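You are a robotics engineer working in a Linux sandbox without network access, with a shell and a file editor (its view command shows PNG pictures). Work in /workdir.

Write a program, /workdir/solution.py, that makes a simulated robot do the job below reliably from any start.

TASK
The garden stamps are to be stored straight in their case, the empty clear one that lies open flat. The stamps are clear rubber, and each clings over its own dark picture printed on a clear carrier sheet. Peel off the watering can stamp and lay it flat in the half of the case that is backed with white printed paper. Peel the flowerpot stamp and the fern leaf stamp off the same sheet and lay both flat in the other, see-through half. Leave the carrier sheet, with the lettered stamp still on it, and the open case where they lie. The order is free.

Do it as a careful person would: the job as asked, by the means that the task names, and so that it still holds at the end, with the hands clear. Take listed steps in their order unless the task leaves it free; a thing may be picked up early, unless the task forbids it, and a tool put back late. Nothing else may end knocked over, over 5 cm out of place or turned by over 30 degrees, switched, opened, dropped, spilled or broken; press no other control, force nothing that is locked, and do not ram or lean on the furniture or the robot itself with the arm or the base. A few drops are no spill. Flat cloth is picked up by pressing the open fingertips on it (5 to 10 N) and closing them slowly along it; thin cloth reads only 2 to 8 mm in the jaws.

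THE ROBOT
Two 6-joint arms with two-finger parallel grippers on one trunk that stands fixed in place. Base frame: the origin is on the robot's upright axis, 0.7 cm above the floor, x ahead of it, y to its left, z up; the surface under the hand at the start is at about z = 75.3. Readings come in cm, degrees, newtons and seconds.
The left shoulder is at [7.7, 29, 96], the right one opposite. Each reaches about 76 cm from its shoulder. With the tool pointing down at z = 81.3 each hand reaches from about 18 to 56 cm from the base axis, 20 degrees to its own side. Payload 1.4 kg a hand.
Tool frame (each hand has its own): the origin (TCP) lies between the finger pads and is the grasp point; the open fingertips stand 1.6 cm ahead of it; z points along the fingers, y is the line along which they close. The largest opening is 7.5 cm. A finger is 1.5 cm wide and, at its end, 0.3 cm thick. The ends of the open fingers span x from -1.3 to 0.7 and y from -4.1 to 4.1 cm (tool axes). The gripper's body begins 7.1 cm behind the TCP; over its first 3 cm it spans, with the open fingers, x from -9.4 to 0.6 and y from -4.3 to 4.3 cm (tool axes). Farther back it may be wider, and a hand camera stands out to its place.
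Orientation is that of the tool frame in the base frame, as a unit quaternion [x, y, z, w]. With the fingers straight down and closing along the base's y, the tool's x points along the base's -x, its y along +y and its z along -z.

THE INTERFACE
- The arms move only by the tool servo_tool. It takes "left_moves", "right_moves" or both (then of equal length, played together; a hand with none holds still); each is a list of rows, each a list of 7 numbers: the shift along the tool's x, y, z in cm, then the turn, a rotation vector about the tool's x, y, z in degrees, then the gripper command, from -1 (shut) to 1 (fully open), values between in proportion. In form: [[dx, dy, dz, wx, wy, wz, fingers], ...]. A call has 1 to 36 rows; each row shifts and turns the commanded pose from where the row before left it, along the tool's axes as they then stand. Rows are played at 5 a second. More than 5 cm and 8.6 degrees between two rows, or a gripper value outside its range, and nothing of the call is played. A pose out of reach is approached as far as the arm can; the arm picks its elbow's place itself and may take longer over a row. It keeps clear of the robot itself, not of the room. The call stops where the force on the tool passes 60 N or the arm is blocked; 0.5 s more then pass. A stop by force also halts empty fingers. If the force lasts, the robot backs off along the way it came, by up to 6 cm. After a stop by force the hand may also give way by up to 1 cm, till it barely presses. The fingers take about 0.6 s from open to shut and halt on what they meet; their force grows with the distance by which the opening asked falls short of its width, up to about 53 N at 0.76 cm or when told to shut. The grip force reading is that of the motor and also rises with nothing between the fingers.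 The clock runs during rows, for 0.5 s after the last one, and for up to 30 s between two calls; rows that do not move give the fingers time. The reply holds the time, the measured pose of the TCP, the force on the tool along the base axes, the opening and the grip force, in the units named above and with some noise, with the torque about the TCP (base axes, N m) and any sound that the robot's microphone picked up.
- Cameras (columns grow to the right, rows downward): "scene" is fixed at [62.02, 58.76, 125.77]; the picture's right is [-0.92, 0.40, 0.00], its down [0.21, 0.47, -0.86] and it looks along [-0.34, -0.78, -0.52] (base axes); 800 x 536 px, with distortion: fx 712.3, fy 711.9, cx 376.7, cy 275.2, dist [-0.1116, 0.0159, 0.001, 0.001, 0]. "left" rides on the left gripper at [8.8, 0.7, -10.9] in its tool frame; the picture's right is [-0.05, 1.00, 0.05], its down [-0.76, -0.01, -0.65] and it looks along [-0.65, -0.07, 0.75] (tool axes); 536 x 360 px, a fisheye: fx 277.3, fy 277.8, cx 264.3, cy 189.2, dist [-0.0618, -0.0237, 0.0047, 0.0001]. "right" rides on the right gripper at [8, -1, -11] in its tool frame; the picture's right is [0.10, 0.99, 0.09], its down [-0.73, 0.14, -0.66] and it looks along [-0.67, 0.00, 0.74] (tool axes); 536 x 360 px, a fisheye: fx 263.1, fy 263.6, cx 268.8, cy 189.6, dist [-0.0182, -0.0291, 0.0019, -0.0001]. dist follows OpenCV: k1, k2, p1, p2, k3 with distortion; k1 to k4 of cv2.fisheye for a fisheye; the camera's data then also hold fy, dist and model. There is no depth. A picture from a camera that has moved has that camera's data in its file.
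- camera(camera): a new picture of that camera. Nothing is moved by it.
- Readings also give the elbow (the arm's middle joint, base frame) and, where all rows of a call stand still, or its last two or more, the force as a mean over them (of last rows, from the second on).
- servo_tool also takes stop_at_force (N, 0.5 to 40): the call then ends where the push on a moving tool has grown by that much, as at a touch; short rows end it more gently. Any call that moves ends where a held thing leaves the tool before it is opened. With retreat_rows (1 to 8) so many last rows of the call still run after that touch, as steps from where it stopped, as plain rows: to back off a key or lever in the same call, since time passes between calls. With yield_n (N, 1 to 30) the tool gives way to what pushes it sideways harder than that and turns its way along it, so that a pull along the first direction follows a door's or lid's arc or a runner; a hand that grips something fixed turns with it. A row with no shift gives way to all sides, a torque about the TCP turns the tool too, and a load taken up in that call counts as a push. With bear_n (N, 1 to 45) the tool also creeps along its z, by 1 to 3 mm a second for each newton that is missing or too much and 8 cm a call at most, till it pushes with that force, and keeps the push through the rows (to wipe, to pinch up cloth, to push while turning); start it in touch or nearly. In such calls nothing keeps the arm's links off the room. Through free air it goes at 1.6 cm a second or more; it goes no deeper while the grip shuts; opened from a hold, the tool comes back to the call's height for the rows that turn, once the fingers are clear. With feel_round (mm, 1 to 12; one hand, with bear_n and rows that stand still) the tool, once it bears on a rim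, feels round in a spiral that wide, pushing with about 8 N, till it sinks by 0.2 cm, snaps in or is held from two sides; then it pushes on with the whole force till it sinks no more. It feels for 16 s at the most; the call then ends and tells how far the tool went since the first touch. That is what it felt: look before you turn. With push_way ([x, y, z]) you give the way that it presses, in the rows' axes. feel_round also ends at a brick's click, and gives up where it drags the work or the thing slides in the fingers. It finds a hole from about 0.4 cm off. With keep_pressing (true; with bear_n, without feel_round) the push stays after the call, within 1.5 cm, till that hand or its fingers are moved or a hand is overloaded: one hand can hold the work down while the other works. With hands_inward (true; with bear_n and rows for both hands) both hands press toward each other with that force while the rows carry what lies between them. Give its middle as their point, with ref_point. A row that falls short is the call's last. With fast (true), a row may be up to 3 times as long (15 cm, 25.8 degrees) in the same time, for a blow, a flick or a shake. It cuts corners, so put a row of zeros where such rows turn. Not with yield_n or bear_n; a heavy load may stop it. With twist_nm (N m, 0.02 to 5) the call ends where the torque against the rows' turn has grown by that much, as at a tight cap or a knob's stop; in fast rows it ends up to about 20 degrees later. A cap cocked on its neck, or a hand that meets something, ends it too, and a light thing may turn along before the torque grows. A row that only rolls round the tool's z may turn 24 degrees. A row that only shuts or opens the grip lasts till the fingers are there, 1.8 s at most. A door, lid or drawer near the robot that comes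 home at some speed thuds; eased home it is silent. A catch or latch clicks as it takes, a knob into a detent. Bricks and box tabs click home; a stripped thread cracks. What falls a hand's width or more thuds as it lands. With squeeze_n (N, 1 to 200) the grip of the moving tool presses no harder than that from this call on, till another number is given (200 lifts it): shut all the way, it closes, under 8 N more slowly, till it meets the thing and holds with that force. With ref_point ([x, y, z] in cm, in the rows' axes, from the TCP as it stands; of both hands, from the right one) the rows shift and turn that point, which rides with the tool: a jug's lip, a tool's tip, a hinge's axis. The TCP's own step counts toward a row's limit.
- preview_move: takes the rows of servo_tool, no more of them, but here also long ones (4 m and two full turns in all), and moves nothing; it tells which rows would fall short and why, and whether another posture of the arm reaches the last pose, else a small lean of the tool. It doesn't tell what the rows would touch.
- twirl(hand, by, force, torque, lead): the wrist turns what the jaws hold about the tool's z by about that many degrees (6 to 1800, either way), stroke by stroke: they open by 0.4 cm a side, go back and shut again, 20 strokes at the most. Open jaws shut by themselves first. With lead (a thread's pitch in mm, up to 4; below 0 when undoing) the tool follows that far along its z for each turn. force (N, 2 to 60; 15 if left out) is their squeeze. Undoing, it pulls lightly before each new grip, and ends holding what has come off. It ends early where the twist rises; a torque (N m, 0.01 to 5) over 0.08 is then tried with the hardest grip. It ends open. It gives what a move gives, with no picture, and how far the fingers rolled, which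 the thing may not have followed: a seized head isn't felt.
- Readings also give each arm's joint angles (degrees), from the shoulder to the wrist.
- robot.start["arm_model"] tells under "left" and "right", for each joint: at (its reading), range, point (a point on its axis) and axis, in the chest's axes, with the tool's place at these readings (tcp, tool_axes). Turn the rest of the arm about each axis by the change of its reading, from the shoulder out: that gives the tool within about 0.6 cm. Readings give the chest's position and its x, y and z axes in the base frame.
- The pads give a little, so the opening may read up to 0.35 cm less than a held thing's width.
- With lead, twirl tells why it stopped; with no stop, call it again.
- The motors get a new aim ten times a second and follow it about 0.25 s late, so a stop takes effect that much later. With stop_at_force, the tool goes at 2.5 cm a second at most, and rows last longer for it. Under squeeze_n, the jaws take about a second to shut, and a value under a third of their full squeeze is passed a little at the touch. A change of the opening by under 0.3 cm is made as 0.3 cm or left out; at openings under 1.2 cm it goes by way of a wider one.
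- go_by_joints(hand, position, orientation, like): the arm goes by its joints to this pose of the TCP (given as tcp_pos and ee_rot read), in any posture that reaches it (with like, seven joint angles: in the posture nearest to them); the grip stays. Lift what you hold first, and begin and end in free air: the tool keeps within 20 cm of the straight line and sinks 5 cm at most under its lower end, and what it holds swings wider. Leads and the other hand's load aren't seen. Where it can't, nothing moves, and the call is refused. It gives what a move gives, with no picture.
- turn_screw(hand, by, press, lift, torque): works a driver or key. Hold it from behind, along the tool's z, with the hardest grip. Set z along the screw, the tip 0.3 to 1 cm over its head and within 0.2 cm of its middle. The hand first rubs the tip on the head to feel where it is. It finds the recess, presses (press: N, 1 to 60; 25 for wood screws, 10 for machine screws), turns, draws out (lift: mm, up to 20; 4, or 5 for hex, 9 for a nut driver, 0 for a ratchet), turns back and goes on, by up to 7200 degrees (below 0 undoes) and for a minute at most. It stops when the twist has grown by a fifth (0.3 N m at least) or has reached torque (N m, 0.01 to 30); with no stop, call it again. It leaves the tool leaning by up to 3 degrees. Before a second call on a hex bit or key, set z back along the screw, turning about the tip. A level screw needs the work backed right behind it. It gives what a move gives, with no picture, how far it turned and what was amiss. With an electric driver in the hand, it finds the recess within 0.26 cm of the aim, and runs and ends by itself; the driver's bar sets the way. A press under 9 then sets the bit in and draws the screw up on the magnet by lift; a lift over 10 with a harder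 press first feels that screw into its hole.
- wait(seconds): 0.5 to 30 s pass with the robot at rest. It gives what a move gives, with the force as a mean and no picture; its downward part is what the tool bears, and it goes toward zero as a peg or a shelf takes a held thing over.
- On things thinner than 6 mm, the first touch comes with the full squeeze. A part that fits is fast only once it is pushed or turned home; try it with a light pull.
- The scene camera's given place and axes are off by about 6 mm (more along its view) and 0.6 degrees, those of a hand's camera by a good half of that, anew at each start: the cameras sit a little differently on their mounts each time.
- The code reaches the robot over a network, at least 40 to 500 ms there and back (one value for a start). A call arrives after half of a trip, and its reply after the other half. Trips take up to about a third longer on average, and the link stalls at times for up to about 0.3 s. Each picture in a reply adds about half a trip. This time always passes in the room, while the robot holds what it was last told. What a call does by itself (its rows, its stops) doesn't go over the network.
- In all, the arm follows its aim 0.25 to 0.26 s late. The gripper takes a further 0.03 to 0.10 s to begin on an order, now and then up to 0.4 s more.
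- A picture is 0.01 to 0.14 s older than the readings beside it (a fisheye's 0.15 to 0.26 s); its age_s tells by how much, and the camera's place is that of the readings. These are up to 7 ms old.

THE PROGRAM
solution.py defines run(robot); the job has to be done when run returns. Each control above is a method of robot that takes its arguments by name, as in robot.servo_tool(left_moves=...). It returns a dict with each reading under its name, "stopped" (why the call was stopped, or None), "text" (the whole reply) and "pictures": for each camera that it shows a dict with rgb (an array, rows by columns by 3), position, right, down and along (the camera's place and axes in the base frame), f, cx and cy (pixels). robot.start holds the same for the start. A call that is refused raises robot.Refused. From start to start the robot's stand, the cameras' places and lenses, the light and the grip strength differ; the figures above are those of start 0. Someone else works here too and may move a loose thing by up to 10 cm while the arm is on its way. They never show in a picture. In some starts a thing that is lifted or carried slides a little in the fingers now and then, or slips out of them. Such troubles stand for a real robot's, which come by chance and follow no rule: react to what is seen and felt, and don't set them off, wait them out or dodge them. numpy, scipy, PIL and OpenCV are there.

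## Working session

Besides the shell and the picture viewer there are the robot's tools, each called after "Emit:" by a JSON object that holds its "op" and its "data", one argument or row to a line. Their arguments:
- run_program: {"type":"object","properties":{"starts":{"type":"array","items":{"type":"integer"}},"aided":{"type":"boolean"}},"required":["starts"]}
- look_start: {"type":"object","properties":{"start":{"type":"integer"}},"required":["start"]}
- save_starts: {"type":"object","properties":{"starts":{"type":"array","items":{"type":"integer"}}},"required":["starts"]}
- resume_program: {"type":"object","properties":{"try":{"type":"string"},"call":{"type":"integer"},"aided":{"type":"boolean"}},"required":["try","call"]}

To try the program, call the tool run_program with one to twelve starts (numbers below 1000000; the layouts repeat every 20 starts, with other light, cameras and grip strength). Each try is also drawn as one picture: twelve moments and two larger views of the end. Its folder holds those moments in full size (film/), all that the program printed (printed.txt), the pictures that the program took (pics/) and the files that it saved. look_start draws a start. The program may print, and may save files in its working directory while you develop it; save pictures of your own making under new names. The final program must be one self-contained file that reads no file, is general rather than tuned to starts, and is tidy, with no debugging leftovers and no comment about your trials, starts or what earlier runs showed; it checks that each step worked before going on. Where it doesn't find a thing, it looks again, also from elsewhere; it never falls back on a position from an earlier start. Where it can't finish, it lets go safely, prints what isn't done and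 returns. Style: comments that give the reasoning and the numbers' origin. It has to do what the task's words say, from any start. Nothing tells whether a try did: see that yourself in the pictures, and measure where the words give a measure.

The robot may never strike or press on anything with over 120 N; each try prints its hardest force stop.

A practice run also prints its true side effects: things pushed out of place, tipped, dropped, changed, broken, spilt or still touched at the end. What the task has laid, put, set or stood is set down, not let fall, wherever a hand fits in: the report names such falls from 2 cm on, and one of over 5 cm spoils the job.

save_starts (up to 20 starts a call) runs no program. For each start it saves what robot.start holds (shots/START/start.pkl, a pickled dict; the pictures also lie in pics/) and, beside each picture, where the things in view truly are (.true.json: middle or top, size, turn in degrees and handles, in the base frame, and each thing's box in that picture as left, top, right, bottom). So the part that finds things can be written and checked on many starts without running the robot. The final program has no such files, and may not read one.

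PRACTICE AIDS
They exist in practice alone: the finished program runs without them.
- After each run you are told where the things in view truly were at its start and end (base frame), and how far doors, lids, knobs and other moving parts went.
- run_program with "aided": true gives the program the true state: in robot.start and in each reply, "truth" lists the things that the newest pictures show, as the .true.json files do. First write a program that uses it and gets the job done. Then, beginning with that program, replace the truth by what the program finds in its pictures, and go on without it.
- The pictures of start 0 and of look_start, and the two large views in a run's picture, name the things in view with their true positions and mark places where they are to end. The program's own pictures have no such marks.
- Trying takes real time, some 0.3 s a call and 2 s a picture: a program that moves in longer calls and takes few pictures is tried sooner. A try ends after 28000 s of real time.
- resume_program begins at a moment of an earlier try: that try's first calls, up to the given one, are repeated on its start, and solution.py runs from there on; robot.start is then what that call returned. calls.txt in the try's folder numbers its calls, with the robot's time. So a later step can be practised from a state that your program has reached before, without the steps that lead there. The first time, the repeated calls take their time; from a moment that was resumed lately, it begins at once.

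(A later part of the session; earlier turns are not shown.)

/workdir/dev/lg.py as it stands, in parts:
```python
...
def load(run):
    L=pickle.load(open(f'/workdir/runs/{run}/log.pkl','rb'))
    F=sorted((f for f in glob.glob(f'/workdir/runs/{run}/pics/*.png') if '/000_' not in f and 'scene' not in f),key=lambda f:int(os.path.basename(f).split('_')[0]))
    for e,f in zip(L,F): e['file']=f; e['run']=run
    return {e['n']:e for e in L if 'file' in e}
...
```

```bash
cd /workdir && sed -n 801,1188p solution.py
```

```text
        self.sheet = self.case = None
        self.finds = {stamp: home_of(stamp) for stamp in STAMPS}
        self.calibrated, self.working = [], None

    # -- finding things

    def park(self, hand):
        """Up, then aside: out of the other hand's way and out of the scene camera's view of the work."""
        rest = stance([30, 28 if hand.side == 'left' else -28, 92], 0, LEAN)
        if hand.read[2, 3] < rest[2, 3] - 6:
            hand.nudge([-2, 0, 5])
        if norm(hand.read[:3, 3] - rest[:3, 3]) > 3:
            hand.bring(rest, rest=1)

    def read_desk(self, view, camera):
        """Searches a whole picture for the sheet and the case. Returns whether it showed each."""
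        desk = pose([45, 0, 76])  # the middle of what the arms reach, at about the desk's height
        for _, guess in search_sheet(view, inv(desk) @ camera, 30, range(0, 360, 8))[:3]:
            match, fitted = fit_sheet(view, inv(desk @ guess) @ camera, tilt_known=not view.fisheye)
            if match > SHEET_MATCH:
                sheet = camera @ inv(fitted)
                self.sheet = level(sheet[:3, 3], yaw_of(sheet))
                desk[2, 3] = sheet[2, 3]
                break
        rough = desk @ search_case(view, inv(desk) @ camera, 30, range(0, 360, 6))[1]
        score, correction = search_case(view, inv(rough) @ camera, 2, range(-3, 4))
        if score > CASE_MATCH:
            self.case = rough @ correction
        return np.array([match > SHEET_MATCH, score > CASE_MATCH])

    def look_over_desk(self):
        """Finds the sheet and the case with the scene camera, or failing that with the hands' cameras."""
        for hand in self.hands:
            self.park(hand)
        view = View(self.robot.camera(camera='scene')['pictures']['scene'])
        seen = self.read_desk(view, view.pose)
        for hand in sorted(self.hands, key=lambda hand: bool(hand.load)):
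            if seen.all():
                return
            for x in (32, 40, 48):
                hand.bring(stance([x, 5 if hand.side == 'left' else -5, 90], 0, LEAN), rest=2)
                seen |= self.read_desk(hand.look(), hand.camera)
            self.park(hand)
        if not seen.all():
            raise Trouble('the carrier sheet or the open case is nowhere to be seen')

    def fix_sheet(self, hand, camera):
        """Fixes the sheet's pose against this hand's readings, from its camera's pose in the sheet's frame.

        The sheet lies level, so a tilt that it seems to have is the reading's error.
        """
        nib = camera @ inv(hand.mount)
        heading = turn([0, 0, yaw_of(hand.read) - yaw_of(nib)])
        self.sheet = pose(hand.read[:3, 3] - heading @ nib[:3, 3], heading)
        self.case[2, 3] = self.sheet[2, 3]  # the trays' floors are level with the sheet
        hand.twist = hand.read[:3, :3].T @ heading @ nib[:3, :3]

    def sight_sheet(self, hand, reach=5, yaws=(-6, 0, 6)):
        """Fixes the sheet's pose anew. Returns the view and its camera in the sheet's frame, or None."""
        view = hand.look()
        match, camera = locate_sheet(view, inv(self.sheet) @ hand.camera, reach, yaws)
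        if match < SHEET_MATCH:
            return None
        self.fix_sheet(hand, camera)
        return view, camera

    def sight_case(self, hand):
        """Fixes the case's pose anew. Returns the view and its camera in the case's frame, or None."""
        view = hand.look()
        # The case tells little about the camera's height and tilt; the sheet does, if it is in view.
        match, camera = locate_sheet(view, inv(self.sheet) @ hand.camera, 5, (-6, 0, 6))
        if match > SHEET_MATCH + 2 * MARGIN:
            self.fix_sheet(hand, camera)
        score, found = search_case(view, inv(self.case) @ hand.camera, 12, range(-36, 37, 3))
        if score < CASE_MATCH:
            return None
        self.case = self.case @ found
        return view, inv(self.case) @ hand.camera

    def survey_sheet(self, hand, stamp):
        """Looks from high over the sheet, where the fingertips show against the plain mat beyond it."""
        for _ in range(4):
            behind_tips = apply(self.sheet, [0, stamp.home[1] / 2, 0]) + [10, 0, 0]
            for lean in range(20, 42, 2):
                target = stance(behind_tips, 0, lean)
                to_camera = target[:3, :3] @ hand.given_mount[:3, 3]
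                target = pose(9 * to_camera / to_camera[2]) @ target
                if hand.arm.reaches(hand.as_read(target)):
                    break
            hand.opening = WIDE_OPEN
            hand.go(target, rest=2)
            if hand not in self.calibrated:
                self.calibrate(hand)
            before = self.sheet
            if not self.sight_sheet(hand, 12, range(-36, 37, 6)):  # someone may have moved it by 10 cm
                self.look_over_desk()
            elif norm((self.sheet - before)[:3, 3]) < 4:
                return
        raise Trouble('the hand\'s camera does not find the carrier sheet')

    def calibrate(self, hand):
        """The fingertips lie up to 1 cm from where the camera's data put them, so they are measured."""
        fits = []
        for way in ([0, 2, 1.5], [0, -4, 0], [0, 2, -1.5]):
            fits.append(fit_fingers(hand.look(), hand.given_mount, hand.width))
            if len(fits) == 1 and fits[0][0] < 0.1:  # more than this means clutter behind the tips
                break
            hand.nudge(way, rest=2)
        hand.mount = min(fits, key=lambda fit: fit[0])[1]
        self.calibrated.append(hand)

    def frame_of(self, find):
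        return (self.sheet if find.on_sheet else self.case) @ find.place

    def others(self, stamp, frame=np.eye(4)):
        """Pose, in `frame`, and shape of all that stands out from the surface besides `stamp`."""
        things = [(self.sheet, lettering), (self.case, case_walls)]
        things += [(self.frame_of(find), other.outline) for other, find in self.finds.items() if other is not stamp]
        return [(inv(frame) @ place, shape) for place, shape in things]

    def seek_at(self, hand, stamp, centre):
        """Looks down at `centre` (case's frame) for the stamp."""
        for _ in range(3):
            place = apply(self.case, [*centre, 6])
            hand.opening = WIDE_OPEN
            hand.float_to(stance(place, 0, hand.lean_at(place, 0, 4, otherwise=40)))
            on_sheet = box(*centre, *CASE_HALF) > 0
            sight = self.sight_sheet(hand) if on_sheet else self.sight_case(hand)
            if not sight:
                self.look_over_desk()
                continue
            sheet = inv(self.case) @ self.sheet
            score, found = search_stamp(stamp, sight[0], inv(self.case) @ hand.camera, centre, sheet,
                                        self.others(stamp, self.case))
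            # A find well beyond the case's rim takes another look, as the other landmark will guide the hand.
            centre = found[:2, 3]
            if score < STAMP_MATCH or box(*centre, *CASE_HALF) * (1 if on_sheet else -1) > -1:
                return Find(score, inv(sheet) @ found if on_sheet else found, on_sheet)
        return self.finds[stamp]._replace(score=0)

    def seek(self, hand, stamp, laid):
        """Looks for the stamp where it should be, then along the way between its print and its tray.

        If it shows nowhere, the answer is the place where it was last seen, with a score of 0.
        """
        home, last = ((inv(self.case) @ self.frame_of(find))[:2, 3] for find in (home_of(stamp), self.finds[stamp]))
        spot = np.array(stamp.spot)
        centres = [spot, spot + (-1.5, 2)] if laid else [last - (1, 0)]
        best = self.finds[stamp]._replace(score=0)
        for centre in centres + [home + share * (spot - home) for share in (0.1, 0.3, 0.55, 0.8, 1.1)]:
            find = self.seek_at(hand, stamp, centre)
            if find.score > max(best.score, STAMP_MATCH):
                best = find
            if best.score > STAMP_MATCH + MARGIN:
                break
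        return best

    # -- handling

    def plan_grips(self, hand, stamp, shift=0, slack=1):
        """The ways in which this hand can pinch the stamp where it lies.

        Each fingertip lands up to `slack` from the stamp, but no nearer to another thing than to it.
        A crosswise pinch doesn't tell whether the stamp clings, so in a tray it might drag the case.
        """
        find = self.finds[stamp]
        frame, gaps = self.frame_of(find), np.arange(0.15, slack + 0.01, 0.05)
        for quarter in (0, 1, 2, 3) if find.on_sheet else (0, 2):
            yaw, width = (yaw_of(frame) + 90 * quarter + 180) % 360 - 180, stamp.widths[quarter % 2]
            jaws = level(frame[:3, 3], yaw) @ pose([stamp.grip + shift, 0, 0])
            lean = hand.lean_at(jaws[:3, 3], yaw, LEAN) if abs(yaw) < 120 else None
            if lean is None:
                continue
            rooms = [np.minimum(gaps, clearance(apply(jaws, np.outer(width / 2 + gaps + 0.3, (0, side, 0))),
                                                self.others(stamp))) for side in (1, -1)]
            left, right = gaps[np.argmax(rooms, axis=1)]
            cramped = max(0.3 - np.max(rooms, axis=1).min(), 0)
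            # The leaning fingertip meets the rubber with a V whose middle lies ahead of the nib.
            ahead = 0.08 / np.tan(np.radians(2 * max(lean, 4))) if stamp.slim else 0
            target = stance(apply(jaws, [-ahead, (left - right) / 2, 0]), yaw, lean)
            cost = abs(lean - LEAN) + abs(yaw) / 4 + 100 * cramped + 40 * (quarter % 2)
            yield Grip(cost, inv(frame) @ target, width + left + right, width)

    def choose_hand(self, stamp):
        """Readies the hand with the best grip; between equals, the one that is there already."""
        costs = {hand: min((grip.cost for grip in self.plan_grips(hand, stamp)), default=np.inf) for hand in self.hands}
        hand, other = sorted(self.hands, key=lambda hand: costs[hand] + norm((hand.read - self.sheet)[:3, 3]) / 50)
        if hand is not self.working:
            self.park(other)
            self.survey_sheet(hand, stamp)
            self.working = hand
        return hand

    def hover(self, hand, stamp, shift, slack):
        """Brings the open fingers over the stamp. Returns the grip that they are set for."""
        find = self.finds[stamp]
        for _ in range(5):
            grip = min(self.plan_grips(hand, stamp, shift, slack), key=lambda grip: grip.cost, default=None)
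            if grip is None:
                raise Trouble('it lies out of reach')
            target, hand.opening = self.frame_of(find) @ grip.nib, grip.opening
            hand.float_to(raised(target, HOVER), squeeze_n=200)
            if not (self.sight_sheet(hand) if find.on_sheet else self.sight_case(hand)):
                self.look_over_desk()
                self.survey_sheet(hand, stamp)
            elif norm((self.frame_of(find) @ grip.nib - target)[:3, 3]) < 1:
                return grip
        raise Trouble('the hand\'s camera loses it close by')

    def stand_on(self, hand, find, grip, tolerance):
        """Sets the open fingertips down for `grip`, anew if they miss it, and presses them on.

        Returns the sights of the sheet on the way down. They are needed because the readings'
        error changes by up to 0.13 cm for each cm of height.
        """
        def target():
            if find.on_sheet:
                view = hand.look()
                match, camera = fit_sheet(view, inv(self.sheet) @ hand.camera)
                if match > SHEET_MATCH:
                    sights.append((view, camera))
                if match > SHEET_MATCH + MARGIN:  # the last views of a far leaning hand are too flat
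                    self.fix_sheet(hand, camera)
            return self.frame_of(find) @ grip.nib

        sights = []
        for tries_left in range(4, -1, -1):
            miss = hand.touch_down(target)
            along, across, _ = abs(turn([0, 0, -yaw_of(hand.nib)]) @ miss)
            if (along < tolerance and across < 0.3) or not tries_left:
                break
            hand.lift_off()
            hand.nudge([*-miss[:2], 3], pace=0.3)
        hand.bring(hand.arm.straining(hand.read, (0, 0, -PRESS)), pace=0.3)
        return sights

    def pinch(self, hand, stamp, attempt):
        """Closes till the stamp is squeezed or, if it is loose, arches and holds by its spring.

        Jaws that hit the rubber fast or hard climb over it, most of all over the fern's points.
        So they close in the gripper's smallest steps, and try another squeeze after a failure.
        """
        # At the narrowest, an arched stamp springs against the jaws but doesn't fold over yet.
        narrowest, squeeze = (0.63 * hand.load, 12) if stamp.slim else (hand.load - 0.8, (30, 45, 20)[attempt % 3])
        for opening in np.arange(narrowest, hand.opening - 0.3, 0.32)[::-1]:
            hand.set_fingers(opening, squeeze_n=squeeze)
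            if hand.resisted and hand.width - opening > 0.15 + squeeze / JAW_STIFFNESS:
                break

    def work_loose(self, hand, stamp, attempt):
        """Works at the pinched stamp till it gives way between the jaws."""
        foot = hand.read
        for aim in peeling_strokes(hand.arm, stamp, foot, attempt):
            hand.send(aim, pace=0.4, swing=1.5, rest=7 if stamp.slim else 0)  # given time, it yields to less
            if not hand.resisted:
                break
        if stamp.slim:  # back on both tips, so that neither rides over the loose fern
            hand.bring(hand.arm.straining(foot, (0, 0, -PRESS / 2)), pace=0.4, swing=1.5)
            self.pinch(hand, stamp, attempt)

    def take_hold(self, hand, stamp, attempt):
        """Pinches the stamp and works it loose. Returns the sights of the sheet on the way down.

        While it holds fast, the grip is shifted: the fern's points are only 0.4 cm wide and may lie
        to either side, and the others yield the sooner the nearer to the edge they are pinched.
        """
        find = self.finds[stamp]
        for shift in (0, -0.3, 0.3) if stamp.slim else (0, -0.15, -0.3):
            # After a failed attempt the stamp's place is less certain, so the jaws open wider.
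            grip = self.hover(hand, stamp, shift, 1.0 if attempt else 0.6)
            sights = self.stand_on(hand, find, grip, 0.15 if stamp.slim else 0.2)
            hand.load = grip.width
            self.pinch(hand, stamp, attempt)
            if hand.resisted and hand.width > grip.width - 0.15:  # any less, and the jaws are on a slope
                self.work_loose(hand, stamp, attempt)
            if not hand.resisted or grip.width != stamp.widths[0]:  # crosswise, even a loose stamp stays flat
                return sights
            self.let_go(hand)
        raise Setback('it holds fast')

    def let_go(self, hand):
        """Opens just clear of the surface: fingers that opened while pressing would shove it."""
        if hand.resisted:  # what still clings would take the sheet up with it
            hand.set_fingers(hand.width + 0.3)
        hand.lift_off()
        hand.set_fingers(min(hand.load + 1.4, WIDE_OPEN), rest=2, squeeze_n=200)
        hand.load = None
        hand.nudge([0, 0, HOVER], pace=0.8)

    def put_back(self, hand):
        """Sets down whatever the jaws may hold, right where they are."""
        below = pose([*hand.nib[:2, 3], self.sheet[2, 3]], hand.nib[:3, :3])
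        hand.touch_down(lambda: below)
        self.let_go(hand)

    def came_away(self, hand, stamp, sights):
        """Whether the raised hand has parted the stamp from the sheet, as far as its camera can tell."""
        view = hand.look()
        match, camera = locate_sheet(view, inv(self.sheet) @ hand.camera, 5, (-6, 0, 6))
        if match < SHEET_MATCH:
            return not hand.resisted
        if hand.resisted and (camera @ inv(hand.mount))[2, 3] < 1:  # the sheet has come up with it
            return False
        self.fix_sheet(hand, camera)
        if not (sights and at_home(stamp, self.finds[stamp])):
            return True
        return print_is_bare(stamp, min(sights, key=lambda sight: norm((sight[1] - camera)[:3, 3])), (view, camera))

    def lift(self, hand, stamp, attempt):
        """Peels the stamp off what it lies on; it clings anew wherever it is pressed onto plastic."""
        sights = self.take_hold(hand, stamp, attempt)
        foot = hand.nib
        hand.lift_off()
        hand.go(raised(foot, CARRY), pace=0.6, rest=2)
        if self.finds[stamp].on_sheet and not self.came_away(hand, stamp, sights):
            self.put_back(hand)
            raise Setback('it stays on the sheet')

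    def lay_down(self, hand, stamp):
        """Carries the stamp low to its tray, sets it on the floor there and pats it flat."""
        held_lean = min(np.degrees(np.arccos(-hand.nib[2, 2])), 26)  # or the camera would meet the case's rim

        def over(x, height):
            place, yaw = apply(self.case, [x, stamp.spot[1], 0]), (yaw_of(self.case) + 45) % 90 - 45
            return raised(stance(place, yaw, hand.lean_at(place, yaw, held_lean, otherwise=held_lean)), height)

        for _ in range(3):
            before = self.case.copy()
            hand.float_to(over(2, CARRY), pace=1.5)  # from here the camera sees most of the case
            if not self.sight_case(hand):
                self.look_over_desk()
            elif norm((self.case - before)[:2, 3]) < 3:
                break
        # Coming down backward trails a drooping stamp out flat instead of standing it on end.
        target = over(stamp.spot[0], 0)
        hand.go(pose([2, 0, CARRY]) @ target, pace=1.5)
        hand.go(raised(target, 2), pace=0.5)
        hand.touch_down(lambda: target)
        foot = hand.nib
        self.let_go(hand)
        # The pinched part tends to stay arched till it is touched from above.
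        hand.set_fingers(0.6, rest=3)
        hand.touch_down(lambda: pose([0.3, 0, 0.3]) @ foot)
        hand.lift_off()
        hand.nudge([0, 0, HOVER], pace=0.8)

    def store(self, stamp):
        """Brings one stamp into its tray, following it up wherever it gets to."""
        if self.sheet is None or self.case is None:
            self.look_over_desk()
        for attempt in range(ATTEMPTS):
            hand, lifted = self.choose_hand(stamp), False
            try:
                self.lift(hand, stamp, attempt)
                lifted = True
                self.lay_down(hand, stamp)
            except HeldUp:
                self.withdraw()
            except Setback:
                pass
            find = self.seek(hand, stamp, lifted)
            if not find.score and not self.finds[stamp].score:
                raise Trouble('it is nowhere to be seen')
            self.finds[stamp] = find._replace(place=home_of(stamp).place) if at_home(stamp, find) else find
            if in_its_tray(stamp, find):
                return
        raise Trouble('it does not stay in the fingers')

    def withdraw(self):
        """Leaves both hands empty and clear of the work, as far as they can move."""
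        for hand in self.hands:
            try:
                if hand.load:
                    self.put_back(hand)
                self.park(hand)
            except (Trouble, self.robot.Refused) as trouble:
                print(f'Not done: clearing the {hand.side} hand away, because {trouble}.')


def run(robot):
    job = Job(robot)
    for stamp in STAMPS:
        try:
            job.store(stamp)
        except (Trouble, robot.Refused, np.linalg.LinAlgError, cv2.error) as trouble:
            print(f'Not done: the {stamp.name} stamp, because {trouble}.')
            job.withdraw()
    job.withdraw()
```

```bash
cd /workdir && cat > dev/retries.py <<'EOF'
"""Counts the descents of the hands onto the sheet from the poses of the pictures taken."""
import glob, json, sys, os, numpy as np
for d in sorted(sum((glob.glob(f'runs/{p}*') for p in sys.argv[1:]), [])):
    rows = []
    for f in sorted(glob.glob(d + '/pics/*.json')):
        n, cam = os.path.basename(f)[:-5].split('_')
        if int(n) == 0: continue
        j = json.load(open(f))
        if cam == 'scene': rows.append((cam, None)); continue
        A = np.array([j['right'], j['down'], j['along']]).T
        rows.append((cam, np.array(j['position']) + A @ [0, -2.0, 14.8]))
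    tips = [(c, p) for c, p in rows if p is not None]
    z0 = min(p[2] for c, p in tips)
    out, low = [], False
    for c, p in tips:
        zc = min(q[2] for k, q in tips if k == c)
        if p[2] < zc + 1.6 and not low: out.append(f'{c[0]}({p[0]:.0f},{p[1]:.0f})'); low = True
        elif p[2] > zc + 5.6:
            if out and out[-1] != '|': out.append('|')
            low = False
        elif p[2] > zc + 2.4: low = False
    print(d[5:], 'scene', sum(c == 'scene' for c, _ in rows), ' '.join(out))
EOF
python3 dev/retries.py 038 039
```

```text
038_start110 scene 1 l(55,12) | r(54,-1) | l(60,3) |
038_start111 scene 1 l(46,4) | r(47,-8) | r(52,-6) |
038_start112 scene 1 l(54,-0) l(54,-0) | r(54,-9) | r(59,-8) |
038_start113 scene 1 l(51,2) l(51,1) | r(49,-9) | r(54,-7) r(54,-7) r(54,-7) |
038_start114 scene 1 l(52,5) | r(51,-4) | r(57,-2) |
038_start115 scene 1 r(44,-2) | r(44,-13) | r(48,-11) |
038_start116 scene 1 l(56,10) l(55,11) | r(55,-2) r(54,-1) | l(59,0) l(59,1) |
038_start117 scene 1 l(62,6) | r(60,-6) r(60,-5) | r(66,-5) |
038_start118 scene 1 r(46,1) | r(46,-10) | r(50,-7) r(51,-8) |
038_start119 scene 1 r(47,2) | r(47,-9) | r(52,-8) | r(52,-9) |
039_start120 scene 1 l(54,6) | r(55,-0) | r(59,0) |
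039_start121 scene 1 l(49,10) | l(47,-1) | r(52,-1) r(52,-0) |
039_start122 scene 1 l(61,8) | r(61,-3) | r(66,-1) r(65,-2) |
039_start123 scene 1 r(49,1) | r(46,-10) r(46,-10) | r(51,-10) r(51,-9) |
039_start124 scene 1 l(59,11) l(59,10) | r(59,0) r(59,0) r(65,2) | r(63,1) r(63,1) |
039_start126 scene 1 r(56,-1) | r(56,-12) | r(60,-10) r(60,-10) r(61,-10) r(60,-11) |
039_start127 scene 1 r(49,-2) | r(48,-13) r(48,-13) | r(53,-12) |
039_start128 scene 1 l(42,5) | l(41,-6) | l(46,-4) |
039_start129 scene 1 l(58,12) l(59,12) l(58,1) l(57,0) | l(62,3) |
039_start145 scene 2 l(31,5) | r(42,1) l(31,5) | r(40,-10) | r(45,-9) |
```

```bash
cd /workdir && sed -i 's/^ATTEMPTS = 12 .*/ATTEMPTS = 12  # a failed one shifts the sheet by only some millimetres, so there may be many/' src/*.py && cat src/*.py > solution.py && python3 -m py_compile solution.py && diff runs/039_start129/solution.py solution.py; grep -nE "open\(|truth|pickle|imwrite|\.save|np\.load" solution.py
```

```text
741c741
< ATTEMPTS = 12  # a failed one leaves the stamp on the sheet and harms nothing, so there may be many
---
> ATTEMPTS = 12  # a failed one shifts the sheet by only some millimetres, so there may be many
```

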